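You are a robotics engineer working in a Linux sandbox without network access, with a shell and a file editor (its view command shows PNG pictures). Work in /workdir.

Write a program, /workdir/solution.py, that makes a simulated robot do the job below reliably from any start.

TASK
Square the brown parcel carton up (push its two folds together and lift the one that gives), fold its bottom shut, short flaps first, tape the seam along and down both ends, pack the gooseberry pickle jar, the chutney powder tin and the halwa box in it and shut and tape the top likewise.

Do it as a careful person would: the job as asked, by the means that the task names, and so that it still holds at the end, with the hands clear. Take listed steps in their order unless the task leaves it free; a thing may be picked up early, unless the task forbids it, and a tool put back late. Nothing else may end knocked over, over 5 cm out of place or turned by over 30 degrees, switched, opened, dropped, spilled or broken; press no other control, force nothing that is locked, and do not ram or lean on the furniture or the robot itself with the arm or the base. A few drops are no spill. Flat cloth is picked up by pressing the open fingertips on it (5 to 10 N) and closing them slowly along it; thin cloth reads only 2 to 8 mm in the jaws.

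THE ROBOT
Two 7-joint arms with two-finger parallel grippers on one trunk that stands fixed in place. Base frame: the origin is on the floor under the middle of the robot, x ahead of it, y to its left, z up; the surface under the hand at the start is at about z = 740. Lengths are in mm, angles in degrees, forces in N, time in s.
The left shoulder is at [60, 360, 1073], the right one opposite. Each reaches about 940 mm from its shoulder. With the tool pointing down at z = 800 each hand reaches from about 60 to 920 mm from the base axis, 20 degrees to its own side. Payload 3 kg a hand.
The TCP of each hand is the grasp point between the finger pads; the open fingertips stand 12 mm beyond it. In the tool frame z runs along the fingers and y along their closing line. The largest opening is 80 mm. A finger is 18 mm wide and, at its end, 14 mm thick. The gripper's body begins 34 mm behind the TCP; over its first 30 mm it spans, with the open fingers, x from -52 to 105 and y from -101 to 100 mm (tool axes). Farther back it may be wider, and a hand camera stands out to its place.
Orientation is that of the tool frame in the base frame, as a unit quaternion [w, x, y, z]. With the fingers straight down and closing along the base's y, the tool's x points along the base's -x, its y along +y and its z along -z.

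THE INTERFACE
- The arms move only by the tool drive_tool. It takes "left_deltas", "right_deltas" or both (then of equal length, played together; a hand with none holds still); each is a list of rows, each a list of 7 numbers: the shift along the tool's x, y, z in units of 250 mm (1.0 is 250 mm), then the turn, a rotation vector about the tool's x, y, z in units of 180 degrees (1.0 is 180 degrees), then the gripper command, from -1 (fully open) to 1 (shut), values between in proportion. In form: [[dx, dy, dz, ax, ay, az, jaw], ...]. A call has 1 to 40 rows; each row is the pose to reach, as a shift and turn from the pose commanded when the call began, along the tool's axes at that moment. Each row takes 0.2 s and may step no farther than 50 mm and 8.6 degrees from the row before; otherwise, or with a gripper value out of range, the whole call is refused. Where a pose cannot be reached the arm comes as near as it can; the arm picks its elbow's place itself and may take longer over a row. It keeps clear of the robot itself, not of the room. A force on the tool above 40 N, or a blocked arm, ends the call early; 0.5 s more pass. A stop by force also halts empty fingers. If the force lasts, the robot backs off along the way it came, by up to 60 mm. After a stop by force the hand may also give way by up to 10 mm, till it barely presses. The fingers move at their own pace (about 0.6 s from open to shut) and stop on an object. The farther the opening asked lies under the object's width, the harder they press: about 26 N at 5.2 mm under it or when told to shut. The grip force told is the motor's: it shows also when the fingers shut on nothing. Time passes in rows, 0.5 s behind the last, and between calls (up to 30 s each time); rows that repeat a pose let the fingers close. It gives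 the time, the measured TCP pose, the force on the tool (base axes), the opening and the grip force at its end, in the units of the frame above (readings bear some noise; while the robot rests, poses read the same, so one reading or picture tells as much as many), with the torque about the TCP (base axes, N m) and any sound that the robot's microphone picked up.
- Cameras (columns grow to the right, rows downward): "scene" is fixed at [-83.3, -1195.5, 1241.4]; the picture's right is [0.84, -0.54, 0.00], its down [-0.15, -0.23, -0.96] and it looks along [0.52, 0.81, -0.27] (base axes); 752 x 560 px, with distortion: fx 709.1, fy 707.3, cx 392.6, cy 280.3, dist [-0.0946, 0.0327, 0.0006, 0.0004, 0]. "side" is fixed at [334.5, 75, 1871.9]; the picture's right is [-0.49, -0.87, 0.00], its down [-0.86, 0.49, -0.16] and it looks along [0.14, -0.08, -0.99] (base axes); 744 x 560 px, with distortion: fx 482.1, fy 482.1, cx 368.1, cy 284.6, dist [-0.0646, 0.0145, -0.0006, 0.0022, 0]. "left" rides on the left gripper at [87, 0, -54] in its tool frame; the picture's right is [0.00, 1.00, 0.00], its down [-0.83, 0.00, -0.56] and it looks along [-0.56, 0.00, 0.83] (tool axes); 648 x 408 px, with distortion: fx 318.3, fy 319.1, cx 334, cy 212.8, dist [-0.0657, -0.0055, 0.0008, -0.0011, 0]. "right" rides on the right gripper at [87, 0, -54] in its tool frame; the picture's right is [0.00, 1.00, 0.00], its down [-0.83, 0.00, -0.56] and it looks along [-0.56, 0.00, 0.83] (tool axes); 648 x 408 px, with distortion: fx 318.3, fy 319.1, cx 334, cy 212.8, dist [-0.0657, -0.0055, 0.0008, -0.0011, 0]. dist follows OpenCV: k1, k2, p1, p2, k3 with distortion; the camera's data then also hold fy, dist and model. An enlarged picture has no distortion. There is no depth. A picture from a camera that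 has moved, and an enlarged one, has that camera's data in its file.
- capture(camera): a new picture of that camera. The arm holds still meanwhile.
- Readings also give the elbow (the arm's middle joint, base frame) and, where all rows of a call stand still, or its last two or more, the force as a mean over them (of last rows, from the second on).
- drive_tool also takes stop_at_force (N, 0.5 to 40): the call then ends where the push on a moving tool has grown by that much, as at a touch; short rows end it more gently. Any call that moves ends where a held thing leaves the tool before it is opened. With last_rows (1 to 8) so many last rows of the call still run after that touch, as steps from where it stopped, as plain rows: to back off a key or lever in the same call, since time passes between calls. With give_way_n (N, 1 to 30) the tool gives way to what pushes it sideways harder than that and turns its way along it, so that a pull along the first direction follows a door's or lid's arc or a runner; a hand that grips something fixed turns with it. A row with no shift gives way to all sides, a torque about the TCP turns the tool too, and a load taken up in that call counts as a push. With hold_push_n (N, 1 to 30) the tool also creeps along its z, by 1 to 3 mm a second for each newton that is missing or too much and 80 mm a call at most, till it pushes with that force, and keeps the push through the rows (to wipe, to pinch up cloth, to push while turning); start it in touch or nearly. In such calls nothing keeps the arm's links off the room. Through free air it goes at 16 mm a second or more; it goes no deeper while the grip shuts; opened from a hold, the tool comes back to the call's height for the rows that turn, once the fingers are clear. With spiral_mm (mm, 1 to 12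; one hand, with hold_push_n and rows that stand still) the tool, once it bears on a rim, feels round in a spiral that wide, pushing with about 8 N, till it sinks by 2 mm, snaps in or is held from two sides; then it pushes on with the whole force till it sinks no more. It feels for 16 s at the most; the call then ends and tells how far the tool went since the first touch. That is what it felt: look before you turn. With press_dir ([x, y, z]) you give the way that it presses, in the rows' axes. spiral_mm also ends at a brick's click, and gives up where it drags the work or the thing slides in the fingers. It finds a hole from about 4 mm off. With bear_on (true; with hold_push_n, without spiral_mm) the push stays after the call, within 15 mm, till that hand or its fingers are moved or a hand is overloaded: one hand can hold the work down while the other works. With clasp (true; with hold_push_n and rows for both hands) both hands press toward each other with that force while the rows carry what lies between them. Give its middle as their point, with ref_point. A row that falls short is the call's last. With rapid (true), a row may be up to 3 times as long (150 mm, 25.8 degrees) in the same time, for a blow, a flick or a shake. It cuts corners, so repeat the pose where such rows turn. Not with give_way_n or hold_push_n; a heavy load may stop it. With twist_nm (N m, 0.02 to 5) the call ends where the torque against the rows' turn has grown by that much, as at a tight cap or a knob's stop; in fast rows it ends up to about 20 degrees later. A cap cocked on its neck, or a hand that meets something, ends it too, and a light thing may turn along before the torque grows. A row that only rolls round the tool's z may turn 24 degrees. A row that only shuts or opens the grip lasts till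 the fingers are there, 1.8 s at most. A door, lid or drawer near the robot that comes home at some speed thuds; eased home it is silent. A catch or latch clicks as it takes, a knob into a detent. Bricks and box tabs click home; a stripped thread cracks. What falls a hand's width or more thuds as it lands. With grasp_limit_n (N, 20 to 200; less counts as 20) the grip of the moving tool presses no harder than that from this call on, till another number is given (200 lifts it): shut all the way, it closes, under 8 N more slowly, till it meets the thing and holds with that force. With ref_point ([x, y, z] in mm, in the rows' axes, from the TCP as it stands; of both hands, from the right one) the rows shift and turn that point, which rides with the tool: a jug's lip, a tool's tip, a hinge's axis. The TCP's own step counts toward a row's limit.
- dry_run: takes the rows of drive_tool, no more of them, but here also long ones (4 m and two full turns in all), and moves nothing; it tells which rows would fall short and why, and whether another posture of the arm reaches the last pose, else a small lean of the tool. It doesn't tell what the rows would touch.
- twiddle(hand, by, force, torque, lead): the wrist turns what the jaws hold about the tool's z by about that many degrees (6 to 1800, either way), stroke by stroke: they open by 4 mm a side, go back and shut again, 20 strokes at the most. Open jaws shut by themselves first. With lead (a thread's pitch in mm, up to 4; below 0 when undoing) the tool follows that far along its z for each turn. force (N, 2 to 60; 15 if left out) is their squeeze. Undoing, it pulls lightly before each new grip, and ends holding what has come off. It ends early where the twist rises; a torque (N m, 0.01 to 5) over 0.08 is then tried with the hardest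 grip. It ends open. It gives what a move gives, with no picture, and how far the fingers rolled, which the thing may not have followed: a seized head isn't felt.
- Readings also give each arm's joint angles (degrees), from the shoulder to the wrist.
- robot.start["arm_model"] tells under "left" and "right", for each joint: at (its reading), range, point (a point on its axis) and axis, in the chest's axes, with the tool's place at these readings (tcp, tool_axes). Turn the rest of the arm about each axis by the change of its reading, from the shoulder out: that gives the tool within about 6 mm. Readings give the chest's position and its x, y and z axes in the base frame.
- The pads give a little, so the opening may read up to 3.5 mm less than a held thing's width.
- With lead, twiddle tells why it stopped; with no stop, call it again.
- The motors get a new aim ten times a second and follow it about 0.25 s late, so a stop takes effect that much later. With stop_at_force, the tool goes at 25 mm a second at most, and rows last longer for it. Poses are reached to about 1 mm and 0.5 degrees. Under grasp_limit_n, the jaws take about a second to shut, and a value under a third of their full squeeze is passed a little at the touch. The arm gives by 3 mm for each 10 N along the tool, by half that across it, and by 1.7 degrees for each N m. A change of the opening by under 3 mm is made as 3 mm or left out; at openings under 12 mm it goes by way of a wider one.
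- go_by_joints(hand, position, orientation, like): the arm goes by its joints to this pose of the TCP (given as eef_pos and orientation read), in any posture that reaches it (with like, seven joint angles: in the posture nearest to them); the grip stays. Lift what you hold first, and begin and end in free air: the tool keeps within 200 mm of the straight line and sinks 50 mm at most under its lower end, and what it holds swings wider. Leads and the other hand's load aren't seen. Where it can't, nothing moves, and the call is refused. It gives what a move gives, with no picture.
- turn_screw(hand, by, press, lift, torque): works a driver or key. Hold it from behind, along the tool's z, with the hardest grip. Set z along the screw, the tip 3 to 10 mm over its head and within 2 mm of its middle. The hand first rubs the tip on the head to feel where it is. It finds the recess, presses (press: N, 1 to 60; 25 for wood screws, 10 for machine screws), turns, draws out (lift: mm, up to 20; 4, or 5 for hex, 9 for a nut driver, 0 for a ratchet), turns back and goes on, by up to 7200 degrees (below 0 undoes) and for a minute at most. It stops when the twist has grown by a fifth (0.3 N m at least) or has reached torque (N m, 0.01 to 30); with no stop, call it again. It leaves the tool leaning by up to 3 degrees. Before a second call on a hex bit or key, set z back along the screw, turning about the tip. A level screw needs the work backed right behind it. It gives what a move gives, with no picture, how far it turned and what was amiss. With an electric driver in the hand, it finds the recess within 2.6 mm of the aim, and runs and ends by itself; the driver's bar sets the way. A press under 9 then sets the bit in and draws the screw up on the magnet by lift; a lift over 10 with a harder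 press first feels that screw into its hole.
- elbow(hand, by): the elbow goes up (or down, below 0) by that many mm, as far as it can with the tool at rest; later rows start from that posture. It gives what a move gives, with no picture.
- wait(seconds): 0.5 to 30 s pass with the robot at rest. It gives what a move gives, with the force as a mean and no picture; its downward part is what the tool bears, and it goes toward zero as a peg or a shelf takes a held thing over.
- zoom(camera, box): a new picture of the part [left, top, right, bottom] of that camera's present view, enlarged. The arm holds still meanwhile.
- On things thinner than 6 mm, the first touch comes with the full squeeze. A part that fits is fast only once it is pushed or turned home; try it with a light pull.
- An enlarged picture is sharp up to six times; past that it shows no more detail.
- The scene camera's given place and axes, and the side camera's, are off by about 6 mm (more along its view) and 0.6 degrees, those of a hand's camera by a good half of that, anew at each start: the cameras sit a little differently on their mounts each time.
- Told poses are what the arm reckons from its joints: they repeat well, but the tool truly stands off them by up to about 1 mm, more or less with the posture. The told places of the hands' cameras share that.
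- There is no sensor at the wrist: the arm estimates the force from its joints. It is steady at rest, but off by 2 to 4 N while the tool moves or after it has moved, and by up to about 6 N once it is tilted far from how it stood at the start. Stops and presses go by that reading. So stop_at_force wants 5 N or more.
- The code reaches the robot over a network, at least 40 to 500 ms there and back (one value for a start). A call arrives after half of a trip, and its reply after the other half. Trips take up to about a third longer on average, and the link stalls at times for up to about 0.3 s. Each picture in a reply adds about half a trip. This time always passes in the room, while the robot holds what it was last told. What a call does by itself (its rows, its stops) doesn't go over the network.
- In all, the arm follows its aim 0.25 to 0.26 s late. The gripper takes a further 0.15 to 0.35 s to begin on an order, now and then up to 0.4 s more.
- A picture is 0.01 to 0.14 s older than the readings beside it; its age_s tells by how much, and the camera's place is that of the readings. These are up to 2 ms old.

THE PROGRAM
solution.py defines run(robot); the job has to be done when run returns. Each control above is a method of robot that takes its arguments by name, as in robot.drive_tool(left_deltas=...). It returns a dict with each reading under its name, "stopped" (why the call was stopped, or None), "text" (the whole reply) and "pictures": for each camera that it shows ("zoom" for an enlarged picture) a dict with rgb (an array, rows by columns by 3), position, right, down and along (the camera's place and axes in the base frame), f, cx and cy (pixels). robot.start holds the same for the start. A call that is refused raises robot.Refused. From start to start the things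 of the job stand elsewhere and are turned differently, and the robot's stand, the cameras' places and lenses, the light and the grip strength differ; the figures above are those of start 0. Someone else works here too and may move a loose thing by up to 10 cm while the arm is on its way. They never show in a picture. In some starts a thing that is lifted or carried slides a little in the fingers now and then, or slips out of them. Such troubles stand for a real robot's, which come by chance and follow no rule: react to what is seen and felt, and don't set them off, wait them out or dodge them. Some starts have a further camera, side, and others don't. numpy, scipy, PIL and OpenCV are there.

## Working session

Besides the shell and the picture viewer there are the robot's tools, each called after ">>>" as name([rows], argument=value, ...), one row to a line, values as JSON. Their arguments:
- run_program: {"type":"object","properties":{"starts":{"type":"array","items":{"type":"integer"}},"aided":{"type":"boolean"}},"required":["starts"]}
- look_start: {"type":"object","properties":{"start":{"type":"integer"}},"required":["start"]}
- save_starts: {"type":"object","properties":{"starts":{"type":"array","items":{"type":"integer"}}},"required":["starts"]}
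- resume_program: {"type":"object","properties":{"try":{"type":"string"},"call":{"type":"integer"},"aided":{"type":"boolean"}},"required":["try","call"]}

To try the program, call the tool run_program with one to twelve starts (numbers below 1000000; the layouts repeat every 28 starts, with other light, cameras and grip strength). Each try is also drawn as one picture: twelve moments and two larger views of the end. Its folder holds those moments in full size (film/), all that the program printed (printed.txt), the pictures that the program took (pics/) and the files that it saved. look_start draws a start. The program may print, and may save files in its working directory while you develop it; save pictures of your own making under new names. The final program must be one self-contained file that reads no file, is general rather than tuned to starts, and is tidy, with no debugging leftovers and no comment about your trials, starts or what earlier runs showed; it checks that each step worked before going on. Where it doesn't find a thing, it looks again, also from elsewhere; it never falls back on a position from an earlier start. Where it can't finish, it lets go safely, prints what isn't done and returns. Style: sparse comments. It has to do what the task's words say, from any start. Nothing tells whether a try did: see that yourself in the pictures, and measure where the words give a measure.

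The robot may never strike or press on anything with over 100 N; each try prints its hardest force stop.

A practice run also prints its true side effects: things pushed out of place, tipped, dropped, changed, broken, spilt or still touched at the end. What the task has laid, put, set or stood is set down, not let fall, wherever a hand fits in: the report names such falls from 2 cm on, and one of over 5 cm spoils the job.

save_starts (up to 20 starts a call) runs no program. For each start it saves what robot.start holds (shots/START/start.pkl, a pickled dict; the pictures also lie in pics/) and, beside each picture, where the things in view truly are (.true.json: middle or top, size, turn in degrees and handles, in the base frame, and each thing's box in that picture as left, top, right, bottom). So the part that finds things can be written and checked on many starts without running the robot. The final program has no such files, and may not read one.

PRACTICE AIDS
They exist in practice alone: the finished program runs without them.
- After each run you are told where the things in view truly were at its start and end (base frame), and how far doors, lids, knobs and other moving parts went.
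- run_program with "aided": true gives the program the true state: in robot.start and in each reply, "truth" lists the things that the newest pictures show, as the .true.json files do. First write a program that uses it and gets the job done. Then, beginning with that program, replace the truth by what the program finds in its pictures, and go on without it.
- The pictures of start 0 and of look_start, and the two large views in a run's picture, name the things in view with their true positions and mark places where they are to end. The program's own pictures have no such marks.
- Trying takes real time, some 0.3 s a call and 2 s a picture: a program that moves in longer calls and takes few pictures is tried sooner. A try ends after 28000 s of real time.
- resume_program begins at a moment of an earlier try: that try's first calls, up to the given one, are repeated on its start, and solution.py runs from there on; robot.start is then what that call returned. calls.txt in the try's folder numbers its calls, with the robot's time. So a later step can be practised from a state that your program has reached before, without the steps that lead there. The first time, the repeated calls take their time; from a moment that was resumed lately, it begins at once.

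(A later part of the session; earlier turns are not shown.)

```bash
cd /workdir && cat p/00_base.py p/10_arm.py p/15_ground.py p/20_rig.py
```

```text
"""Erect a flat carton, tape its bottom, pack three items and tape its top.

Carton axes: e runs along its length (to the robot's right), n across it (away from the robot).
Lengths are in mm, angles in degrees. A hand pose is (position, rotation matrix[, opening]).
"""
import contextlib
import dataclasses
import functools
import itertools
import math
import re

import cv2
import numpy as np
from scipy.ndimage import gaussian_filter1d, map_coordinates
from scipy.optimize import least_squares
from scipy.spatial.transform import Rotation

TABLE = 740.0
HANDS = ('left', 'right')
SIDE = {'left': -1, 'right': 1}


class Failed(Exception):
    """A step could not be done."""


# ---------------------------------------------------------------- geometry

def V(*a):
    return np.array(a, float)


def sind(a):
    return math.sin(math.radians(a))


def cosd(a):
    return math.cos(math.radians(a))


def wrap(a, period=360):
    return (a + period / 2) % period - period / 2


def unit(v):
    return np.asarray(v, float) / np.linalg.norm(v)


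def heading(a):
    return V(cosd(a), sind(a), 0)


def azimuth(v):
    return math.degrees(math.atan2(v[1], v[0]))


def rot(axis, deg):
    return cv2.Rodrigues(unit(axis) * math.radians(deg))[0]


def rotvec(R):
    return Rotation.from_matrix(R).as_rotvec()


def frame(z, x):
    """Tool axes with the fingers along z and the camera towards x."""
    z = unit(z)
    x = unit(x - z * (x @ z))
    return np.column_stack([x, np.cross(z, x), z])


def tip_at(point, R, x=0.0, y=0.0):
    """Hand pose that puts the point (x, y) of the fingertips' end face at point."""
    return point - R @ V(x, y, 12), R


def shifted(pose, by):
    return (pose[0] + by, *pose[1:])


def between(a, b, rows):
    turn = rotvec(a[1].T @ b[1])
    return [(a[0] + (b[0] - a[0]) * t, a[1] @ cv2.Rodrigues(turn * t)[0]) for t in np.arange(1, rows + 1) / rows]


def row_count(a, b, step, turn):
    angle = math.degrees(np.linalg.norm(rotvec(a[1].T @ b[1])))
    return max(1, math.ceil(np.linalg.norm(b[0] - a[0]) / step), math.ceil(angle / turn))


X, Y, UP = np.eye(3)
DOWN = frame(-UP, -X)


class Spot:
    """A place and heading on the table."""

    def __init__(self, x, y, yaw):
        self.c, self.yaw = V(x, y, TABLE), yaw
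        self.e, self.n = heading(yaw), heading(yaw + 90)

    def at(self, s=0.0, n=0.0, z=0.0):
        return self.c + self.e * s + self.n * n + UP * z

    def moved(self, s=0.0, n=0.0):
        return Spot(*self.at(s, n)[:2], self.yaw)

    def near(self, other, distance, angle):
        return np.linalg.norm(self.c - other.c) <= distance and abs(wrap(self.yaw - other.yaw)) <= angle


def route_between(a, b, lag=1.0, count=5):
    """Places from a to b; with a lag over 1 the turning comes late."""
    return [Spot(*(a.c + (b.c - a.c) * t)[:2], a.yaw + wrap(b.yaw - a.yaw) * t ** lag) for t in np.linspace(0, 1, count)]


# ---------------------------------------------------------------- arms

STRETCHED = 27.0  # elbow angle of the longest reach
LINKS = 21  # spheres around an arm's links

# Solids are modelled as rows of spheres (x, y, z, radius).
HAND = np.array([(0, y, z, 9) for y in (-32, 0, 32) for z in (3, -12, -27)]
                + [(0, y, z, 22) for y in np.linspace(-80, 80, 7) for z in (-55, -80)]
                + [(-36, 0, -66, 19), (89, 0, -69, 21), (62, 0, -82, 10), (45, 0, -95, 10)]
                + [(0, 0, z, 46) for z in (-125, -160, -210, -245)], float)
GUN = np.array([(-68, 28, 22, 55), (-118, -8, 38, 30), (-164, -33, 53, 20), (72, 0, -24, 16), (105, 0, -34, 16)], float)
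ITEM = np.array([(0, 0, 35, 36)], float)


def placed(solid, pose):
    return np.column_stack([solid[:, :3] @ pose[1].T + pose[0], solid[:, 3]])


def gap(a, b):
    return float((np.linalg.norm(a[:, None, :3] - b[None, :, :3], axis=2) - a[:, None, 3] - b[None, :, 3]).min())


class Arm:
    """Kinematics of one arm, used to choose postures."""

    def __init__(self, start, hand):
        model, chest = start['arm_model'][hand], np.array(start['chest axes'], float).T
        origin = np.array(start['chest position'], float)
        self.side, self.zero = SIDE[hand], np.array(model['at'], float)
        self.low, self.high = np.array(model['range'], float).T
        self.low[3] = max(self.low[3], STRETCHED)
        self.points = np.array(model['point'], float) @ chest.T + origin
        self.axes = np.array([unit(chest @ a) for a in np.array(model['axis'], float)])
        self.tcp = chest @ np.array(model['tcp'], float) + origin
        self.tool = Rotation.from_matrix(chest @ np.array(model['tool_axes'], float).T).as_matrix()
        self.skew = np.array([np.cross(np.eye(3), a) for a in self.axes])

    def forward(self, q):
        a = np.radians(q - self.zero)[:, None, None]
        turns = np.eye(3) + np.sin(a) * self.skew + (1 - np.cos(a)) * (self.skew @ self.skew)
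        R, t, points, axes = np.eye(3), np.zeros(3), np.empty((7, 3)), np.empty((7, 3))
        for i in range(7):
            points[i], axes[i] = R @ self.points[i] + t, R @ self.axes[i]
            R = R @ turns[i]
            t = points[i] - R @ self.points[i]
        return R @ self.tcp + t, R @ self.tool, points, axes

    def solve(self, q, pose, relax=2, steps=20):
        """Joint angles near q for the pose, and their distance from the limits (below 0: not reached)."""
        for i in range(relax + steps):
            p, R, points, axes = self.forward(q)
            miss = np.r_[(pose[0] - p) / 300, cv2.Rodrigues(pose[1] @ R.T)[0][:, 0]]
            if i >= relax and np.linalg.norm(miss) < 2e-3:
                return q, float(np.minimum(q - self.low, self.high - q).min())
            J = np.vstack([np.cross(axes, p - points).T / 300, axes.T])
            inverse = J.T @ np.linalg.inv(J @ J.T + 1e-4 * np.eye(6))
            move = inverse @ miss
            if i < relax:
                inward = -0.06 * ((2 * q - self.low - self.high) / (self.high - self.low)) ** 5
                move += inward - inverse @ (J @ inward)
            move *= min(1.0, 0.35 / max(1e-9, abs(move).max()))
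            q = np.clip(q + np.degrees(move), self.low, self.high)
        return q, -100 * float(np.linalg.norm(miss))

    def follow(self, q, way):
        """Postures along the way, and the smallest margin met."""
        q, worst = self.solve(np.array(q, float), way[0], steps=60)
        postures = [q]
        for a, b in zip(way, way[1:]):
            for pose in between(a, b, row_count(a, b, 70, 20)):
                q, margin = self.solve(q, pose)
                worst = min(worst, margin)
            postures.append(q)
        return postures, worst

    def keeps_close(self, q, route):
        """Whether a straight move of the joints to the route's end stays near the route, and the tool near a straight line."""
        line = np.linspace(q, route[-1], len(route) + 1)
        path, wanted = (np.array([self.forward(q)[0] for q in qs]) for qs in (line, route))
        chord = np.linspace(path[0], path[-1], 20)
        return (np.linalg.norm(path[1:] - wanted, axis=1).max() < 50 and path[:, 2].min() > chord[:, 2].min() - 30
                and np.linalg.norm(path[:, None] - chord, axis=2).min(1).max() < 150)

    def body(self, q):
        """Spheres around the links and, after these, around the hand."""
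        p, R, points, axes = self.forward(q)
        shoulder, elbow, wrist = points[0], points[3], points[4]
        upper, fore, across = unit(points[2] - shoulder), axes[4] * np.sign(axes[4] @ (wrist - elbow)), axes[5] * self.side
        links = ([(*(shoulder - UP * k), 65) for k in (0, 100, 200)] + [(*(shoulder + axes[1] * k), 58) for k in (-75, 75)]
                 + [(*(shoulder + upper * k), 58) for k in (110, 170, 230)] + [(*(elbow + axes[3] * k), 55) for k in (-58, 0, 58)]
                 + [(*(wrist - fore * k + across * out), r) for k, out, r in (
                     (320, 0, 54), (265, 0, 54), (220, 0, 54), (180, 50, 42), (140, 80, 28), (100, 88, 28), (55, 95, 28),
                     (0, 30, 50), (0, 82, 50), (0, -5, 45))])
        return np.vstack([links, placed(HAND, (p, R))])


# ---------------------------------------------------------------- table map

def rectangle(spot, s, n):
    return np.array([spot.at(a, b) for a, b in ((s[0], n[0]), (s[1], n[0]), (s[1], n[1]), (s[0], n[1]))])


def circle(middle, radius):
    return np.array([middle + radius * heading(a) for a in range(0, 360, 15)])


def dotted(outline, z=0.0):
    """Points along a closed outline, as spheres without a radius."""
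    points = np.vstack([np.linspace(a, b, 2 + int(np.linalg.norm(b - a) / 20)) for a, b in zip(outline, np.roll(outline, 1, 0))])
    return np.column_stack([points + UP * z, np.zeros(len(points))])


def gun_outlines(spot):
    head = np.vstack([circle(spot.at(36.5, 11), 53), circle(spot.at(141, -50), 13), spot.at(-21, -30), spot.at(150, -10)])
    return [cv2.convexHull(head[:, :2].astype(np.float32))[:, 0], rectangle(spot, (-153, -21), (-30, -5))]


class Ground:
    """Map of the table top and of what stands on it."""
    CELL, CORNER, SHAPE = 4.0, V(100, -900), (260, 400)

    def __init__(self):
        self.things, self.table = {}, None

    def points(self):
        cells = np.stack(np.indices(self.SHAPE), -1)
        return np.dstack([self.CORNER + cells * self.CELL, np.full(self.SHAPE, TABLE)])

    def look_up(self, field, points):
        cells = np.clip(np.rint((points[:, :2] - self.CORNER) / self.CELL).astype(int), 0, np.array(self.SHAPE) - 1)
        return field[cells[:, 0], cells[:, 1]]

    def fill(self, outlines):
        mask = np.zeros(self.SHAPE, np.uint8)
        for outline in outlines:
            cells = (outline[:, :2] - self.CORNER) / self.CELL
            cv2.fillPoly(mask, [np.rint(cells[:, ::-1] * 16).astype(np.int32)], 1, shift=4)
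        return mask > 0

    def distance(self, mask):
        """Distance of each cell from the masked area, negative within it."""
        outside, inside = (cv2.distanceTransform(m.astype(np.uint8), cv2.DIST_L2, 5) for m in (~mask, mask))
        return np.minimum(outside - inside, 500) * self.CELL

    def mark(self, name, top, outlines):
        self.things[name] = top, self.distance(self.fill(outlines))

    def clearance(self, solid, ignore=()):
        least = 1000.0
        for name, (top, field) in self.things.items():
            if name not in ignore:
                aside, above = self.look_up(field, solid), solid[:, 2] - TABLE - top
                apart = np.where((aside > 0) & (above > 0), np.hypot(aside, above), np.maximum(aside, above))
                least = min(least, float((apart - solid[:, 3]).min()))
        return least

    def support(self, points):
        """How far the points lie within the table's edges."""
        return float(-self.look_up(self.table, points).max())


# ---------------------------------------------------------------- motion

class Blocked(Failed):
    """A move ended early."""


class Refused(Blocked):
    """A move was not begun."""


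def key(left=None, right=None, step=45, turn=8):
    """One waypoint of a way; a hand without a pose holds still. step and turn set the speed."""
    return {'left': left, 'right': right, 'step': step, 'turn': turn}


def pair(pose_of, step=45, turn=8):
    return key(pose_of(-1), pose_of(1), step, turn)


def jaws(pose, opening):
    return pose[0], pose[1], opening


def tracks(way):
    """The poses of each hand that the way uses, in step with each other and closely spaced."""
    poses = {h: [k[h] for k in way] for h in HANDS if any(k[h] for k in way)}
    for own in poses.values():
        for i, pose in enumerate(own):
            own[i] = pose or (own[i - 1] if i else next(p for p in own if p))
    out = {h: own[:1] for h, own in poses.items()}
    for i in range(1, len(way)):
        rows = max(row_count(own[i - 1], own[i], 50, 15) for own in poses.values())
        for h, own in poses.items():
            out[h] += between(own[i - 1], own[i], rows)
    return out


def unwound(turns):
    """The rotation vectors (in half turns), continued past a half turn without a jump."""
    out = turns[:1]
    for turn in turns[1:]:
        out.append(min((turn, turn - 2 * turn / (np.linalg.norm(turn) + 1e-9)), key=lambda t: np.linalg.norm(t - out[-1])))
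    return out


def shortfall(text):
    """By how much, in mm, a reply says that poses are missed; a degree counts as 4 mm."""
    return max((float(mm) + 4 * float(deg) for mm, deg in re.findall(r'short by ([\d.]+) mm and ([\d.]+)', text)), default=math.inf)


class Rig:
    """The robot, driven by hand poses in the base frame."""

    def __init__(self, robot, ground):
        self.robot, self.reply, self.ground = robot, robot.start, ground
        self.arms = {h: Arm(robot.start, h) for h in HANDS}
        self.aim = {h: jaws(self.pose(h), 80) for h in HANDS}
        self.load = dict.fromkeys(HANDS)
        self.heard = ''

    def pose(self, hand):
        w, x, y, z = self.reply[hand + '_orientation']
        return V(*self.reply[hand + '_eef_pos']), Rotation.from_quat([x, y, z, w]).as_matrix()

    def joints(self, hand):
        return V(*self.reply[hand + '_joint angles'])

    def opening(self, hand):
        return self.reply[hand + '_grip_width']

    def force(self, hand):
        return V(*self.reply[hand + '_ft_force'])

    def send(self, control, **arguments):
        try:
            self.reply = getattr(self.robot, control)(**arguments)
        except self.robot.Refused as refusal:
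            raise Refused(str(refusal)) from None
        self.heard += ' '.join(line for line in self.reply['text'].split('\n') if line.startswith('heard'))

    def hears(self, sound, way, **options):
        """Follow the way and tell whether the sound came meanwhile."""
        self.heard = ''
        self.follow(way, **options)
        return sound in self.heard

    def resume(self, hands):
        for h in hands:
            self.aim[h] = jaws(self.pose(h), self.aim[h][2])

    def follow(self, way, **options):
        """Drive along the way. Returns False if stop_at_force ended it."""
        rows = {h: [] for h in HANDS if any(k[h] for k in way)}
        at = {h: self.aim[h] for h in rows}
        for k in way:
            to = {h: (*k[h], at[h][2])[:3] if k[h] else at[h] for h in rows}
            count = max(row_count(at[h], to[h], k['step'], k['turn']) for h in rows)
            for h in rows:
                rows[h] += [jaws(pose, to[h][2]) for pose in between(at[h], to[h], count)]
            at = to
        total = max(map(len, rows.values()), default=0)
        return all(self.drive({h: own[i:i + 40] for h, own in rows.items()}, options) for i in range(0, total, 40))

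    def deltas(self, rows):
        deltas = {}
        for h, own in rows.items():
            origin, axes, _ = self.aim[h]
            turns = unwound([rotvec(axes.T @ R) / math.pi for _, R, _ in own])
            deltas[h + '_deltas'] = [[*(axes.T @ (p - origin) / 250).tolist(), *turn.tolist(), 1 - w / 40] for (p, _, w), turn in zip(own, turns)]
        return deltas

    def drive(self, rows, options):
        self.send('drive_tool', **self.deltas(rows), **options)
        self.aim.update({h: own[-1] for h, own in rows.items()})
        why, short = self.reply['stopped'], 'out of reach' in self.reply['text']
        missed = 'hold_push_n' not in options and any(np.linalg.norm(self.pose(h)[0] - self.aim[h][0]) > 20 for h in rows)
        if short or 'hold_push_n' in options:
            self.resume(rows)
        if missed or short and shortfall(self.reply['text']) > 20:
            why = why or 'a pose is out of reach'
        if not why:
            return True
        self.resume(rows)
        if 'stop_at_force' in options and 'limit' not in why and 'force' in why:
            return False
        for h in rows:
            if self.opening(h) < 10 or 'left the tool' in why and f'{h} hand' in why:
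                self.load[h] = None
        raise Blocked(why)

    def solid(self, hand, q):
        body = self.arms[hand].body(q)
        if self.load[hand] is None:
            return body
        return np.vstack([body, placed(self.load[hand], self.arms[hand].forward(q))])

    def room(self, hand, postures):
        """How near the arm's links come to the table and what stands on it."""
        links = np.vstack([self.arms[hand].body(q)[11:LINKS] for q in postures])
        return min(self.ground.clearance(links), (links[:, 2] - links[:, 3]).min() - TABLE - 20)

    def neutral(self, hand, pose):
        """The pose; or, at its place, one that lets an empty hand make a wide turn to it the right way round."""
        wide = self.load[hand] is None and np.linalg.norm(rotvec(self.aim[hand][1].T @ pose[1])) > 2
        return pose[0], DOWN if wide else pose[1]

    def postures(self, hand, track, afresh):
        """Ways for the arm to follow the track, best first: (worth, postures, whether it needs a change of posture)."""
        arm, now = self.arms[hand], self.joints(hand)
        lead, lead_margin = arm.follow(now, [self.pose(hand), self.neutral(hand, track[0]), track[0]])
        starts, middle = [(lead[-1], False)] * (lead_margin > 0 and not afresh), len(track) // 2
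        seeds = V(0, 0, 20, 120, 0, 70, -20) + np.random.default_rng(1).normal(size=(24, 7)) * V(40, 35, 40, 20, 60, 25, 90)
        for seed in seeds:
            q, margin = arm.solve(np.clip(seed, arm.low, arm.high), track[middle], relax=25, steps=40)
            if margin > 0:
                q, margin = arm.solve(arm.follow(q, track[middle::-1])[0][-1], track[0], relax=6)
                if margin > 0 and all(abs(q - other).max() > 12 for other, _ in starts):
                    starts.append((q, True))
        found = []
        for q, change in starts:
            qs, margin = arm.follow(q, track)
            effort = change * (6 + 0.01 * abs(q - now).sum()) + 0.02 * (abs(q[0]) + abs(q[2]))
            found.append((min(margin, self.room(hand, qs) / 3, 22) - effort, qs, change))
        return sorted(found, key=lambda f: -f[0])[:6]

    def plan(self, way, failed, afresh):
        """The changes of posture, by hand, that suit the way best, keep the arms apart and avoid the failed sets."""
        choices = {h: [(worth, qs[0], change, [self.solid(h, q) for q in qs]) for worth, qs, change in self.postures(h, track, afresh)]
                   for h, track in tracks(way).items()}

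        def worth(chosen):
            own = [choice[0] for choice in chosen.values()]
            if len(own) > 1:
                apart = min(min(gap(a[:LINKS], b), gap(a, b[:LINKS])) for a, b in zip(chosen['left'][3], chosen['right'][3]))
                own.append(min(apart - 25, 40) / 2)
            return min(own) + 0.1 * sum(own) - 30 * sum(all(abs(chosen[h][1] - q).max() < 10 for h, q in bad.items()) for bad in failed)

        sets = [dict(zip(choices, chosen)) for chosen in itertools.product(*choices.values())]
        if not sets:
            raise Blocked('no posture reaches the work')
        return {h: choice[1] for h, choice in max(sets, key=worth).items() if choice[2]}

    def make_way(self, hand, postures):
        """Move the other hand aside while the arm would come near it in these postures."""
        other, solids = HANDS[hand == 'left'], [self.solid(hand, q) for q in postures]
        for x, aside in ((420, 450), (380, 580), (300, 700)):
            p, R, _ = self.aim[other]
            if -SIDE[other] * p[1] < aside - 10 and min(gap(solid, self.solid(other, self.joints(other))) for solid in solids) < 60:
                self.follow([key(**{other: (V(x, -SIDE[other] * aside, max(p[2], TABLE + 400)), R)})])

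    def change_posture(self, hand, posture):
        """Go to the posture by the joints, in legs along a route that stays high."""
        arm, now = self.arms[hand], self.joints(hand)
        posture = np.clip(posture, arm.low + 14, arm.high - 14)

        def legs(via):
            return np.vstack([np.linspace(a, b, 2 + int(abs(b - a).max() / 15))[1:] for a, b in ((now, via), (via, posture))])

        def worth(via):
            moving = np.vstack([self.solid(hand, q)[LINKS - 3:] for q in legs(via)])
            room = min(self.ground.clearance(moving), (moving[:, 2] - moving[:, 3]).min() - TABLE - 130, moving[:, 0].min() - 180)
            return min(room, 60) - 0.1 * np.linalg.norm(via - middle)

        middle = (now + posture) / 2
        noise = np.random.default_rng(1).normal(size=(30, 7)) * V(20, 20, 20, 20, 30, 30, 10)
        route = legs(max(np.clip(np.vstack([middle, middle + noise]), arm.low + 18, arm.high - 18), key=worth))
        self.make_way(hand, route)
        while len(route):
            count = next(n for n in range(len(route), 0, -1) if n == 1 or arm.keeps_close(self.joints(hand), route[:n]))
            p, R = arm.forward(route[count - 1])[:2]
            x, y, z, w = Rotation.from_matrix(R).as_quat().tolist()
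            self.send('go_by_joints', hand=hand, position=p.tolist(), orientation=[w, x, y, z], like=route[count - 1].tolist())
            self.resume([hand])
            if self.reply['stopped']:
                raise Blocked(self.reply['stopped'])
            route = route[count:]

    def faults(self, lead, way, tolerance):
        """The sets of present postures at the way's start, by hand, in which the lead and the way cannot be followed."""
        track, start = tracks(lead + way), len(next(iter(tracks(lead + way[:1]).values())))
        postures = {h: self.arms[h].follow(self.joints(h), [self.pose(h)] + own)[0][1:] for h, own in track.items()}
        if len(track) == 1:
            self.make_way(*next(iter(postures.items())))
        chosen = np.unique(np.linspace(0, len(next(iter(track.values()))) - 1, 40).round().astype(int))
        text = self.rehearse({h: [own[i] for i in chosen] for h, own in track.items()})
        if shortfall(text) < tolerance:
            text = ''
        if 'other arm' in text:
            return [{h: postures[h][start - 1] for h in track}]
        return [{h: postures[h][start - 1]} for h in track if f'{h} hand would fall short' in text or self.room(h, postures[h]) < 5]

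    def rehearse(self, rows):
        """What the robot says about the rows, or about as many of them as it takes."""
        try:
            return self.robot.dry_run(**self.deltas({h: [jaws(pose, 80) for pose in own] for h, own in rows.items()}))['text']
        except self.robot.Refused:
            count = len(next(iter(rows.values()))) * 4 // 5
            return self.rehearse({h: own[:count] for h, own in rows.items()}) if count else ''

    def enter(self, way, spot, afresh=False):
        """Bring the hands to the way's start, in fit postures and by way of high poses on their own sides of the spot."""
        outer, failed = {}, []
        self.resume(HANDS)
        for h, ((p, R, *_), *_) in tracks(way).items():
            y = spot.c[1] - SIDE[h] * max(190, SIDE[h] * (spot.c[1] - p[1]))
            hanging = 0 if self.load[h] is None else -(self.load[h][:, :3] @ R[2] - self.load[h][:, 3]).min()
            outer[h] = V(np.clip(p[0], 350, 520), y, max(p[2], TABLE + max(350, 265 + hanging))), R
        way = [key(**outer), key(**{h: next(k[h] for k in way if k[h]) for h in outer})] + way
        for tolerance in (0, 0, 0, 8, 14, 20):
            for h, posture in self.plan(way, failed, afresh and not failed).items() if failed or afresh else ():
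                try:
                    self.change_posture(h, posture)
                except Refused:
                    failed.append({h: posture})
            lead = [key(**{h: self.neutral(h, pose) for h, pose in outer.items()})]
            faults = self.faults(lead, way, tolerance)
            if not faults:
                return self.follow(lead + way[:2])
            failed += faults
        raise Blocked('no posture suits the work')

    def withdraw(self):
        """Let go of everything but a load, back off, rise and uncross the arms."""
        self.resume(HANDS)
        loose, back, high = {}, {}, {}
        apart = unit((self.aim['right'][0] - self.aim['left'][0]) * V(1, 1, 0)) * all(p[2] < TABLE + 250 for p, _, _ in self.aim.values())
        for h, (p, R, _) in self.aim.items():
            empty = self.load[h] is None
            loose[h] = p + apart * SIDE[h] * 15 * empty, R, min(80, self.opening(h) + 14) * empty
            back[h] = loose[h][0] - R[:, 2] * 40 * empty * (p[2] < TABLE + 250), R
            high[h] = V(*back[h][0][:2], max(back[h][0][2], TABLE + (270 if empty else 420))), R
        way = [key(**loose, step=6)] * 3 + [key(**back, step=15), key(**high, step=30)]
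        p, R = high['left']
        if p[1] < high['right'][0][1] + 150:
            way += [key((V(min(p[0], 330), y, p[2]), R)) for y in (p[1], 300)]
        for stretch in (way[:4], way[4:5], way[5:]):
            with contextlib.suppress(Blocked):
                self.follow(stretch)
```

```bash
cd /workdir && cat p/30_poses.py p/35_ways.py p/45_layout.py
```

```text
# ---------------------------------------------------------------- hand poses

def heel_pose(tube, s, z, lean):
    """Left fingertips against the left fold of the lying carton."""
    R = frame(tube.e * sind(lean) - UP * cosd(lean), tube.e)
    return tip_at(tube.at(s, 0, z + 18 * sind(lean)), R, 9)


def fold_pose(tube, s, z):
    """Right fingertips against the right fold of the lying carton."""
    return tip_at(tube.at(s, 0, z), frame(-UP, -tube.e), 9)


def straddle_pose(tube, angle, dz, lean, ds=0.0):
    """Right hand with one finger on the lying carton's upper wall and one beside its corner."""
    R = frame(-tube.e * sind(lean) - UP * cosd(lean), -tube.n)
    return tip_at(tube.at(50 + 140 * cosd(angle) + ds, 0, 7 + 140 * sind(angle) + dz), R, 0, 28)


def crease_pose(box, side, hinge, inset, dz, slope, aside):
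    """Fingertips on a short flap, inset from its hinge."""
    R = frame(-side * box.e * cosd(slope) - UP * sind(slope), UP)
    return tip_at(box.at(side * (101.7 - inset), side * aside, hinge + dz), R, -9)


def keeper_pose(box, z, n=-28.0, lean=0.0):
    """Left hand with one finger on each short flap."""
    return tip_at(box.at(0, n, z), frame(box.n * sind(lean) - UP * cosd(lean), -box.n))


def flap_pose(box, side, hinge, angle, reach, lean, x, back=0.0):
    """The fingers touch a long flap that is folded in by angle, reach from its hinge, at x and back from their ends."""
    R = frame(-side * box.n * sind(lean) - UP * cosd(lean), side * box.n)
    inset, z = reach * sind(angle) - 1.8 * cosd(angle), reach * cosd(angle) + 1.8 * sind(angle)
    return tip_at(box.at(0, side * (71.7 - inset), hinge + z) + R[:, 2] * back, R, x)


def spread_pose(box, side, angle, out=0.0, dz=0.0):
    """Fingertips on the inner face of a long top flap that is folded out by angle."""
    lean = np.interp(angle, [10, 65], [24, 6])
    R = frame(-side * box.n * sind(lean) - UP * cosd(lean), side * box.n)
    edge, back = (9, 14) if angle < 90 + lean else (-9, 30)
    slope = max(lean, angle)
    n = 71.7 + 70 * sind(angle) - back * sind(slope) - 1.8 * cosd(angle) + out
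    z = 103 + 70 * cosd(angle) - back * cosd(slope) + 1.8 * sind(angle) + dz
    return tip_at(box.at(0, side * n, z), R, edge)


def seam_pose(box, s, z, lean=0.0, n=0.0):
    """Left hand with one finger on each long flap."""
    return tip_at(box.at(s, n, z), frame(box.e * sind(lean) - UP * cosd(lean), box.e))


def clasp_pose(box, side, tilt, lift=0.0, squeeze=0.0):
    """Fingertips on an end wall of the upturned carton, which has rolled away by tilt."""
    roll, up = rot(box.e, -tilt), rot(box.e, 50) @ UP
    R = frame(-side * box.e * cosd(12) - up * sind(12), up)
    middle = box.at(0, 0, 87 * cosd(tilt) + 73.3 * sind(tilt) + lift)
    return middle + roll @ (side * box.e * (103.5 - squeeze) - box.n * 38 + UP * 58 - R @ V(9, 0, 12)), roll @ R


def nudge_pose(box, side, squeeze, z, slope):
    """Open fingertips against an end wall."""
    return tip_at(box.at(side * (103.5 - squeeze), 0, z), frame(-side * box.e * cosd(slope) - UP * sind(slope), UP), 9)


@dataclasses.dataclass
class Hold:
    """How the gun sits in the hand: the fingers' tilt against the roll's axis, and the roller's place along and above them."""
    tilt: float = 18.4
    along: float = 173.0
    above: float = 0.0

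    @property
    def tool(self):
        return frame(V(sind(self.tilt), 0, -cosd(self.tilt)), -X)

    @property
    def roller(self):
        return V(self.along, -33, self.above)

    def place(self, pose):
        """The roller's middle and the gun's axes with the hand at this pose."""
        axes = pose[1] @ self.tool.T
        return pose[0] + axes @ self.roller, axes


def roller_pose(box, hold, s, z, pitch, n=0.0):
    """Right hand holding the gun with its roller across the seam; pitch 0 has the handle above the roller."""
    x = -UP * cosd(pitch) - box.e * sind(pitch)
    gun = np.column_stack([x, np.cross(box.n, x), box.n])
    return box.at(s, n, z) - gun @ hold.roller, gun @ hold.tool




# ---------------------------------------------------------------- ways

def dragging_way(route):
    """The right fingertips press on the flat carton and slide it along the route: (approach, touch, slide, retreat)."""
    def on(spot, z, step=45, turn=8):
        return key(right=jaws(tip_at(spot.at(70, 0, z), frame(-UP, -spot.n)), 80), step=step, turn=turn)

    return ([on(route[0], 120), on(route[0], 22)], [on(route[0], 8, 1.5)],
            [on(spot, 12, 14, 3) for spot in route[:1] * 6 + route], [on(route[-1], 120)])


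def opening_way(tube):
    """Both hands push the folds together and the right one lifts its fold."""
    def lifted(angle, shift):
        squeeze, lean = np.interp(angle, [8, 20], [6, 4]), np.clip(angle - 30, 8, 50)
        level = angle - math.degrees(18 * (sind(lean) - sind(8)) / 200)
        return key(heel_pose(tube, shift + squeeze - 100, np.interp(angle, [12, 26, 38], [0, 1.5, 4]), lean),
                   fold_pose(tube, shift - squeeze + 100 + 140 * cosd(level), 140 * sind(level) + np.interp(level, [2, 30, 90], [3, 4.5, 3])))

    def beside(out, left, right, step):
        return key(jaws(heel_pose(tube, -100 - out, left, 8), 50), jaws(fold_pose(tube, 240 + out, right), 50), step)

    way = [beside(12, 120, 120, 45), beside(12, 18, 18, 45), beside(12, 4, 8, 7), beside(12, 0, 6.5, 1.5), beside(1, 0, 6.5, 6), beside(-6, 0, 8, 2.5)]
    way += [lifted(a, np.interp(a, [30, 70], [0, 60])) for a in np.linspace(4, 88, 35)]
    way += [lifted(a, 60) for a in np.linspace(85, 42, 13)]
    left, right = shifted(way[-1]['left'], -20 * tube.e), shifted(way[-1]['right'], 25 * tube.e)
    return way + [key(left, right, 9), key(shifted(left, UP * 250), shifted(right, UP * 170))]


def bending_way(tube, angle):
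    """The right hand takes the raised corner on past square, so that the folds lose their set."""
    def behind(spot, a, out=0.0, z=3.5):
        return jaws(heel_pose(spot, min(-87, 13 * cosd(a) / sind(a) - 102) - out, z, 50), 50)

    way = [key(behind(tube, angle, 14, 140), jaws(straddle_pose(tube, angle, 80, 20, 12), 56)),
           key(behind(tube, angle, 14, 8), straddle_pose(tube, angle, 15, 20, 12)),
           key(behind(tube, angle, 3), straddle_pose(tube, angle, 4, 20, 12), 7)]
    for a in np.linspace(angle, 84, 20):
        moved = tube.moved(np.interp(a, [angle + 8, 84], [0, 75]))
        way.append(key(behind(moved, a), straddle_pose(moved, a, np.interp(a, [angle, 78, 84], [4, 3, 2]), 20, np.interp(a, [50, 70], [-3, 0]))))
    heel = way[-1]['left']
    way += [key(right=straddle_pose(moved, a, dz, 20), step=1.3) for a, dz in ((86, -1), *[(88, -6.5)] * 8)]
    way += [key(shifted(heel, tube.e * s + UP * z)) for s, z in ((-30, 10), (-60, 220), (-260, 260))]
    way += [key(right=straddle_pose(moved, a, np.interp(a, [90, 120], [-6.5, -2.5]), np.interp(a, [90, 110], [20, 0])))
            for a in np.linspace(91, 131, 15)]
    way += [key(right=straddle_pose(moved, a, np.interp(a, [60, 105, 120], [3, -3, -2]), 0)) for a in np.linspace(128, 60, 21)]
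    return way + [key(right=straddle_pose(moved, 60, 150, 0))]


def sliding_way(tube, angle, by, give):
    """The right fingers push the lying carton to the left by its upper corner, which first yields by give."""
    def at(s, dz, step):
        return key(right=jaws(fold_pose(tube, 102 + 140 * cosd(angle) + s, 140 * sind(angle) + dz), 80), step=step)

    return [at(25, 120, 45), at(25, -15, 30), at(-by - give, -15, 12), at(20 - by, 0, 12), at(20 - by, 120, 45)]


def standing_way(tube, angle, goal, foot):
    """The left hand takes the lying carton by its upper near flap and stands it at goal."""
    height, start = 140 * sind(angle) + 7, tube.at(70 * cosd(angle))

    def grip(tilt, bend, t, lift, slide):
        turn = rot(UP, t * wrap(goal.yaw - tube.yaw)) @ rot(-tube.e, tilt)
        middle = start + (goal.c - start) * t + tube.n * slide + UP * (foot * sind(tilt) + height / 2 * cosd(tilt) + lift)
        along = rot(-tube.e, bend) @ tube.n
        return middle + turn @ (UP * (height / 2 - 1.7) - tube.n * 51 - along * 48), turn @ frame(along, -tube.e)

    carry = [grip(8 + 82 * t, 27 * (1 - t), t, np.interp(t, [0, .3, 1], [0, 12, 15]), 9 * (1 - t)) for t in np.linspace(0, 1, 19)]
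    around = grip(0, 0, 0, 0, 0)[0], carry[0][1]
    before, down = shifted(around, UP * 5 - tube.n * 55), shifted(carry[-1], -15 * UP)
    way = [key(jaws(shifted(before, UP * 130), 80)), key(before), key(around, step=20), key(jaws(around, 40)),
           key(jaws(carry[0], 30), step=8), key(jaws(carry[0], 0))]
    way += [key(pose, step=25) for pose in carry[1:]] + [key(down, step=4), key(jaws(down, 40))]
    return way + [key(shifted(down, UP * z - goal.e * s), step=30) for s, z in ((15, 30), (70, 90))]


def creasing_way(box, shut, angles=(0, 0)):
    """Both hands fold the short flaps in: (approach, press, retreat).

    Until its bottom is shut the carton is skewed, and a finger of each hand stands beside a long flap to keep it from spinning.
    """
    hinge, reach, low, aside, opening = (99, 22, 30, 0, 0) if shut else (168, 28, 18, 44, 64)

    def at(inset, dz, slope, step=45, aslant=0):
        return pair(lambda side: jaws(crease_pose(box, side, hinge, inset + aslant * sind(min(0, angles[side > 0])), dz, slope, aside), opening), step)

    return ([at(-32, 120, 55, 45, 70), at(-32, 35, 37, 45, 70), at(-12, 35, 30, 10), at(0, 35, low + 4, 6), at(12, 32, low + 2, 6), at(reach - 4, 26, low, 6)],
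            [at(reach, 16, low, 5), at(reach, -8, low, 5)],
            [at(reach - 4, 30, low, 12), at(-5, 45, 30, 15), at(-32, 120, 55)])


def folding_way(box, hinge, angles):
    """The left hand keeps the short flaps down while the right folds the far flap, then folds the near one."""
    def push(side, lean):
        def at(angle, reach, lean, x, back=0, out=0, dz=0):
            return jaws(shifted(flap_pose(box, side, hinge + 4, angle, reach, lean, x, back), side * box.n * out + UP * dz), 30)

        if angles[side > 0] < -12:
            before = [at(-75, 70, 15, -9, 14, 14, 130), at(-75, 70, 15, -9, 14, 14), at(-50, 70, 15, -9, 14), at(-25, 70, 15, -9, 14),
                      at(-8, 70, 25, -9, 2), at(10, 70, lean, -3)]
        else:
            before = [at(0, 70, lean, 3, 0, 30, 70), at(0, 70, lean, 3, 0, 22), at(0, 70, lean, 3), at(15, 70, lean, 0)]
        stroke = [at(30, 70, lean, -2), at(45, 70, lean, -3), at(60, 46, lean, 9), at(75, 35, lean, 9), at(90, 28, lean, 9, dz=-4)]
        return before[:2], before[2:] + stroke, [at(60, 35, lean, 9), at(40, 45, lean, -9, 0, 20, 90)]

    def keeper(z, n=-28):
        return jaws(keeper_pose(box, hinge + z, n, 6), 80)

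    far, near = push(1, 40), push(-1, 38)
    way = [key(keeper(110), far[0][0]), key(keeper(48)), key(keeper(-8), step=12), key(right=far[0][1])]
    way += [key(right=pose, step=9, turn=4) for pose in far[1]]
    way += [key(keeper(40), step=20), key(keeper(95, -45))] + [key(pose) for pose in near[0]]
    way += [key(pose, step=9, turn=4) for pose in near[1] + near[1][-1:] * 15]
    return way + [key(near[2][0], far[2][0], 12), key(near[2][1], far[2][1], 30)]


def gun_pose(gun, lift=0.0, hold=Hold()):
    """Right hand holding the gun where it lies on its side."""
    return gun.at(144 - hold.along, -17.5, 29 - hold.above + lift), rot(UP, gun.yaw) @ hold.tool


def over_gun(gun):
    return key(right=jaws(gun_pose(gun.moved(-60), 220, Hold(0)), 60))


def gripping_way(gun):
    """The fingers slide along the handle up to the roll, which then keeps the gun from swivelling: (grip, lift)."""
    def at(s, lift, opening, step=45):
        return key(right=jaws(gun_pose(gun.moved(s), lift), opening), step=step)

    return ([at(-16, 55, 60), at(-16, 0, 60, 12), *[at(-16, 0, 30)] * 4, at(4, 0, 30, 4), at(4, 0, 0)],
            [at(4, 30, 0, 8), at(0, 330, 0, 25)])


WALL_DEPTHS = (10, 26, 42)  # where the tape is pressed onto an end wall, below the edge


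def taping_way(box, top, hold):
    """The left hand holds the flaps while the gun goes up one end, along the seam and down the other, in stages."""
    def roller(s, z, pitch, step=45, turn=8, n=0):
        return key(right=roller_pose(box, hold, s, top + z, pitch, n), step=step, turn=turn)

    def holder(s, z, n=0, step=45, opening=54):
        return key(jaws(seam_pose(box, s, top + z, 12 * (s < 0), n), opening), step=step)

    passing, facing = np.interp(box.c[0], [450, 590], [-70, -170]), heading(box.yaw + 15)
    showing = roller(130, 90, 30, n=passing)['right']
    watching = showing[0] - facing * 200 + UP * 110, frame(facing * sind(35) - UP * cosd(35), -facing), 76
    return {
        'show': [key(watching, showing)],
        'hold': [holder(-400, 300 - top, -200), roller(-150, 90, 20, n=passing), roller(-150, -43, 20, 30), holder(-200, 180, -260),
                 holder(20, 100, -180, 45, 76), holder(40, 58, -90, 45, 76),
                 holder(40, 52, 0, 25, 76), holder(70, 34, 0, 10, 76)],
        # The fingers close as they descend, so that they keep their places on the turning flaps.
        'land': [holder(70, 44 * cosd(a) - 1, 0, 3, 144 - 88 * sind(a)) for a in range(50, 91, 8)] + [holder(70, -5, 0, 2)],
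        **{('near', z): [roller(-150, -z, 20, 15), roller(-101, -z, 4, turn=17), roller(-101, -z, 4), roller(-125, -z, 12)]
           for z in WALL_DEPTHS[::-1]},
        'over': [roller(-120, 18, 14, 12), roller(-96, 18, 10, 12), roller(-96, 12, 10, 6)],
        'begin': [roller(-96, 10, 10), roller(-93, 10, 10, 1), roller(-70, 10, 8, 5)],
        'let go': [holder(70, 20, 0, 12), holder(70, 28, -110, 30), holder(-20, 50, -205)],
        'along': [roller(20, 10, 12, 5), roller(96, 10, 18, 5)],
        'round': [roller(104, 16, 25, 6), roller(120, 12, 50, 20), roller(122, -9, 82, 20), holder(-70, 25, -130), holder(-70, 15, 0, 30)],
        'land again': [holder(-70, -5, 0, 2.5)],
        'close in': [roller(116, -9, 82, 6)],
        **{('far', z): [roller(114, -z, 82, 4)] * 3 for z in WALL_DEPTHS},
        'cut': [roller(128, -43, 80, 8), roller(165, -40, 40, 12), roller(250, -35, 15, 12)],
        'clear': [holder(-70, 40, 0, 20), key(holder(-70, 200, -120)['left'], roller(250, 210 - top, 15)['right'])],
    }


def nudging_way(box, goal, z, slope, squeeze):
    """Both hands slide the standing carton to goal by its end walls."""
    def at(spot, squeeze, z, step):
        return pair(lambda side: jaws(nudge_pose(spot, side, squeeze, z, slope), 70), step, 3)

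    return ([at(box, -35, z + 120, 45), at(box, -20, z, 45)] + [at(spot, squeeze, z, 9) for spot in route_between(box, goal)]
            + [at(goal, -15, z, 9), at(goal, -35, z + 120, 30)])


def turning_way(box, goal):
    """Both hands turn the upturned carton to goal, clasp its ends and roll it onto its far side."""
    def clasp(tilt, lift, squeeze, step=8):
        return pair(lambda side: jaws(clasp_pose(goal, side, tilt, lift, squeeze), 26), step, 5 if step < 20 else 8)

    way = nudging_way(box, goal, 150, 66, 0)[:-1]
    way += [clasp(0, 0, -20, 45), clasp(0, 0, -3), clasp(0, 0, 4, 3)] + [clasp(tilt, 12, 4) for tilt in np.linspace(0, 90, 13)]
    return way + [clasp(90, 0, 4, 5), clasp(90, 0, -25, 15), clasp(90, 200, -50, 45)]


def spreading_way(box):
    """Both hands bend the long top flaps outwards, out of the way of the packing."""
    def at(angle, out=0, dz=0, step=9):
        return pair(lambda side: jaws(spread_pose(box, side, angle, out, dz), 50), step)

    return ([at(0, 30, 90, 45), at(0, -18, 35, 45), at(0, -18, 15, 15), at(0, -8, 0, 15)]
            + [at(a) for a in (*range(0, 120, 10), 118, 100, 80, 60, 45)] + [at(45, 0, 130, 45)])


def item_pose(spot, z, lean):
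    """Left hand over an item, its camera towards spot.e and leaning that way; at full stretch it also leans back."""
    away = spot.c - V(60, 360, TABLE)
    back = np.interp(np.linalg.norm(away) - 4 * lean, [770, 850], [0, 20])
    return spot.at(0, 0, z), rot(np.cross(away, UP), back) @ frame(-UP * cosd(lean) - spot.e * sind(lean), spot.e)


def carrying_way(grip, width, down, back=UP, aslant=0):
    """The left hand comes from the direction back, takes an item at one pose and brings it to another: (take, carry, set down)."""
    def high(pose, step, turn):
        return key((V(*pose[0][:2], TABLE + 265), pose[1]), step=step, turn=turn)

    clear, over = shifted(grip, 130 * back), (down[0], rot(UP, aslant) @ down[1])
    return ([key(jaws(shifted(clear, 40 * UP), min(80, width + 20))), key(clear), key(shifted(grip, 30 * back)), key(grip, step=10), key(jaws(grip, 0))],
            [key(shifted(grip, 20 * UP), step=10), key(clear, step=30), high(clear, 30, 8), high(over, 35, 6), key(shifted(over, 75 * UP), step=25)],
            [key(down)])


def packing_way(spot, top, width, goal, lean):
    """The item is taken by its top. An upright hand goes into the carton aslant, to pass the edges of the short flaps."""
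    depth, release, aslant = (4, 81, 0) if lean else (7, 67, -16)
    return carrying_way(item_pose(spot, top - depth, lean), width, item_pose(goal, release, lean), UP, aslant)


def righting_way(spot, stand, lean):
    """A fallen jar or tin is taken across, near its lid, and stood up."""
    grip = item_pose(spot.moved(14), 33, lean)
    return carrying_way(grip, 60, (stand.at(0, 0, 53), rot(UP, stand.yaw - spot.yaw) @ rot(spot.n, -90) @ grip[1]), -grip[1][:, 2])


def freeing_way(spot, stand, lean, side):
    """A fallen jar or tin that has rolled against something is taken by its ends and laid down in the open."""
    grip = item_pose(Spot(*spot.c[:2], spot.yaw + 90 * side), 35, lean)
    return carrying_way(grip, 70, (stand.at(0, 0, 37), rot(UP, stand.yaw - spot.yaw) @ grip[1]), -grip[1][:, 2])


def survey_key(x):
    """Both cameras look over the table."""
    return pair(lambda side: (V(x, -100 - side * 310, TABLE + 420), DOWN))


def near_key(spot):
    """Both cameras look at the spot slantwise."""
    return pair(lambda side: (spot.c + V(-150, -side * 150, 330), frame(-UP, heading(180 + side * 45))))


def ends_key(spot):
    """Each camera looks at an end wall of the standing carton."""
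    return pair(lambda side: (spot.at(side * 215, 0, 300), frame(-UP * cosd(10) - side * spot.e * sind(10), side * spot.e)))


def perch_key(spot):
    """Both cameras look down at the spot, each from its own side."""
    return pair(lambda side: (spot.c + V(-83, -side * 190, 476), frame(-UP, -side * Y)))


# ---------------------------------------------------------------- choice of places

ORIGIN = Spot(0, 0, 0)
RIGHT_SHOULDER = np.array([(60, -360, 1073, 125), (60, -360, 973, 65), (60, -360, 873, 65)], float)


def swept(way, gun=False):
    """Spheres around the hands at all waypoints."""
    solids = {'left': HAND, 'right': np.vstack([HAND, GUN]) if gun else HAND}
    return np.vstack([placed(solids[h], k[h]) for k in way for h in HANDS if k[h]])


def moved_to(solid, spot):
    return placed(solid, (spot.c - TABLE * UP, rot(UP, spot.yaw)))


def short_of(value, wanted):
    return max(0.0, wanted - value) ** 2 / wanted


def wrist_room(tube, angle):
    """How far the left wrist stays from the right shoulder as it reaches for the lying carton."""
    return gap(swept(standing_way(tube, angle, tube, 121)[:2]), RIGHT_SHOULDER)


def choose_work(ground):
    """Where the standing carton is folded, taped and packed."""
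    foot = dotted(rectangle(ORIGIN, (-104, 104), (-74, 74)))
    skewed = dotted(np.array([ORIGIN.at(s * 102 + n * 26, n * 68) for s, n in ((-1, -1), (1, -1), (1, 1), (-1, 1))]))
    column = np.vstack([foot, skewed]) - V(0, 0, 100, 0)
    early = np.vstack([swept(spreading_way(ORIGIN)), swept(turning_way(ORIGIN, Spot(40, 0, 32))),
                       swept(sum(taping_way(ORIGIN, 174, Hold()).values(), []), gun=True)])
    late = np.vstack([swept(sum(creasing_way(ORIGIN, True), [])), swept(folding_way(ORIGIN, 99, (-58, -58))),
                      swept(sum(taping_way(ORIGIN, 106, Hold()).values(), []), gun=True)])

    def cost(spot, aside):
        x, y = spot.c[:2]
        room = min(ground.clearance(moved_to(early, spot), ['gun']), ground.clearance(moved_to(late, spot), ['gun', *ITEMS]))
        awkward = (0.06 * abs(x - 515) + 0.15 * max(0, -130 - y) + 0.2 * max(0, 335 - x - y)
                   + np.interp(x, [540, 590], [1, 5]) * (0.04 * abs(y - np.interp(x, [550, 590], [-70, -112])) + 0.4 * abs(aside)))
        return (short_of(room, 25) + 2 * short_of(ground.clearance(moved_to(column, spot)), 15)
                + 0.3 * short_of(ground.support(moved_to(foot, spot)), 15) + awkward)

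    # The farther off the carton stands, the more it has to be turned for the right hand to reach behind it.
    places = [(Spot(x, y, np.interp(x, [460, 500, 550, 590], [238, 232, 228, 226]) + aside), aside)
              for x in range(460, 591, 10) for y in range(-170, -39, 10) for aside in (-4, 0, 4)
              if (aside == 0 or 485 < x < 565) and math.hypot(x, y - 400) < 793]
    return min(places, key=lambda place: cost(*place))[0]


def choose_squaring(ground, flat, work):
    """The route along which the flat carton is slid to where there is room to square it and stand it up."""
    outline = dotted(rectangle(ORIGIN, (-102, 242), (-121, 121)), 3)
    base = dotted(rectangle(ORIGIN, (-100, 240), (-51, 51)))
    hands = swept(opening_way(ORIGIN) + bending_way(ORIGIN.moved(60), 40))
    lying = dotted(rectangle(ORIGIN, (-100, 130), (-121, 121)), 3)
    at_present = min(ground.clearance(moved_to(outline, flat)), 12)

    def at_rest(spot):
        x, y = spot.c[:2]
        carried = min(ground.clearance(moved_to(lying, s)) for s in [spot.moved(135)] + route_between(spot.moved(60), work, count=3)[:2])
        shift = np.linalg.norm(spot.c - flat.c) + 2 * abs(wrap(spot.yaw - flat.yaw))
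        awkward = (max(0, 470 - x) + max(0, x - 620) + max(0, y - 10) + max(0, np.interp(x, [500, 600], [-170, -110]) - y)
                   + 3 * max(0, abs(wrap(spot.yaw - 266)) - 5))
        return (short_of(min(ground.clearance(moved_to(hands, spot)), carried), 25) + 0.25 * awkward
                + 3 * short_of(ground.support(moved_to(base, spot)), 12) + 0.02 * shift + 3 * (shift > 0))

    def on_the_way(route):
        return 3 * max(0, at_present - min(ground.clearance(moved_to(outline, s)) for s in route))

    spots = [flat] + [Spot(x, y, yaw) for x in range(440, 681, 15) for y in range(-200, 41, 10) for yaw in (256, 262, 270, 276)]
    rated = sorted(((at_rest(spot), spot) for spot in spots), key=lambda r: r[0])[:150]
    routes = [(cost, route_between(flat, spot, lag, 13)) for cost, spot in rated for lag in (1, 2.5, 0.4)]
    return min(routes, key=lambda r: r[0] + on_the_way(r[1]))[1]


def choose_slide(ground, tube, angle, shut):
    """How far the lying carton is slid to the left before the left hand takes it."""
    def wanted(by):
        front = dotted(rectangle(tube.moved(-by), (-110, -90), (-121, 52 if shut else 121)), 3)
        return wrist_room(tube.moved(-by), angle) < (45 if by else 35) and ground.clearance(front) > 15

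    return next((by for by in range(0, 300, 5) if not wanted(by)), 300)


def choose_turning(ground, work):
    """Where the carton is turned over. Near the robot, the right wrist has to be turned away from its shoulder."""
    def cost(spot):
        awkward = 0.2 * abs(spot.yaw - 263) + 1.2 * max(0, 264 + (460 - spot.c[0]) / 4 - spot.yaw)
        return (short_of(ground.clearance(swept(turning_way(work, spot)), ['gun']), 25) + short_of(wrist_room(spot.moved(0, 35), 90), 50)
                + 0.04 * np.linalg.norm(spot.c - work.c) + awkward)

    return min((Spot(*work.at(s, n)[:2], yaw) for s in range(-40, 81, 15) for n in (-20, 0, 20) for yaw in (257, 263, 269)), key=cost)


def choose_parking(ground, home, busy):
    """A place for the gun, as near its own as can be, that is clear of the solid busy."""
    def cost(spot):
        trial = Ground()
        trial.mark('gun', 58, gun_outlines(spot))
        outline = dotted(rectangle(spot, (-100, 154), (-63, 63)))
        return (short_of(trial.clearance(busy), 25) + 3 * short_of(min(ground.support(outline), ground.clearance(outline, ['gun'])), 15)
                + 0.03 * np.linalg.norm(spot.c - home.c))

    return min((Spot(*home.c[:2] + V(dx, dy), home.yaw) for dx in range(-60, 61, 30) for dy in range(0, -241, -20)), key=cost)
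```

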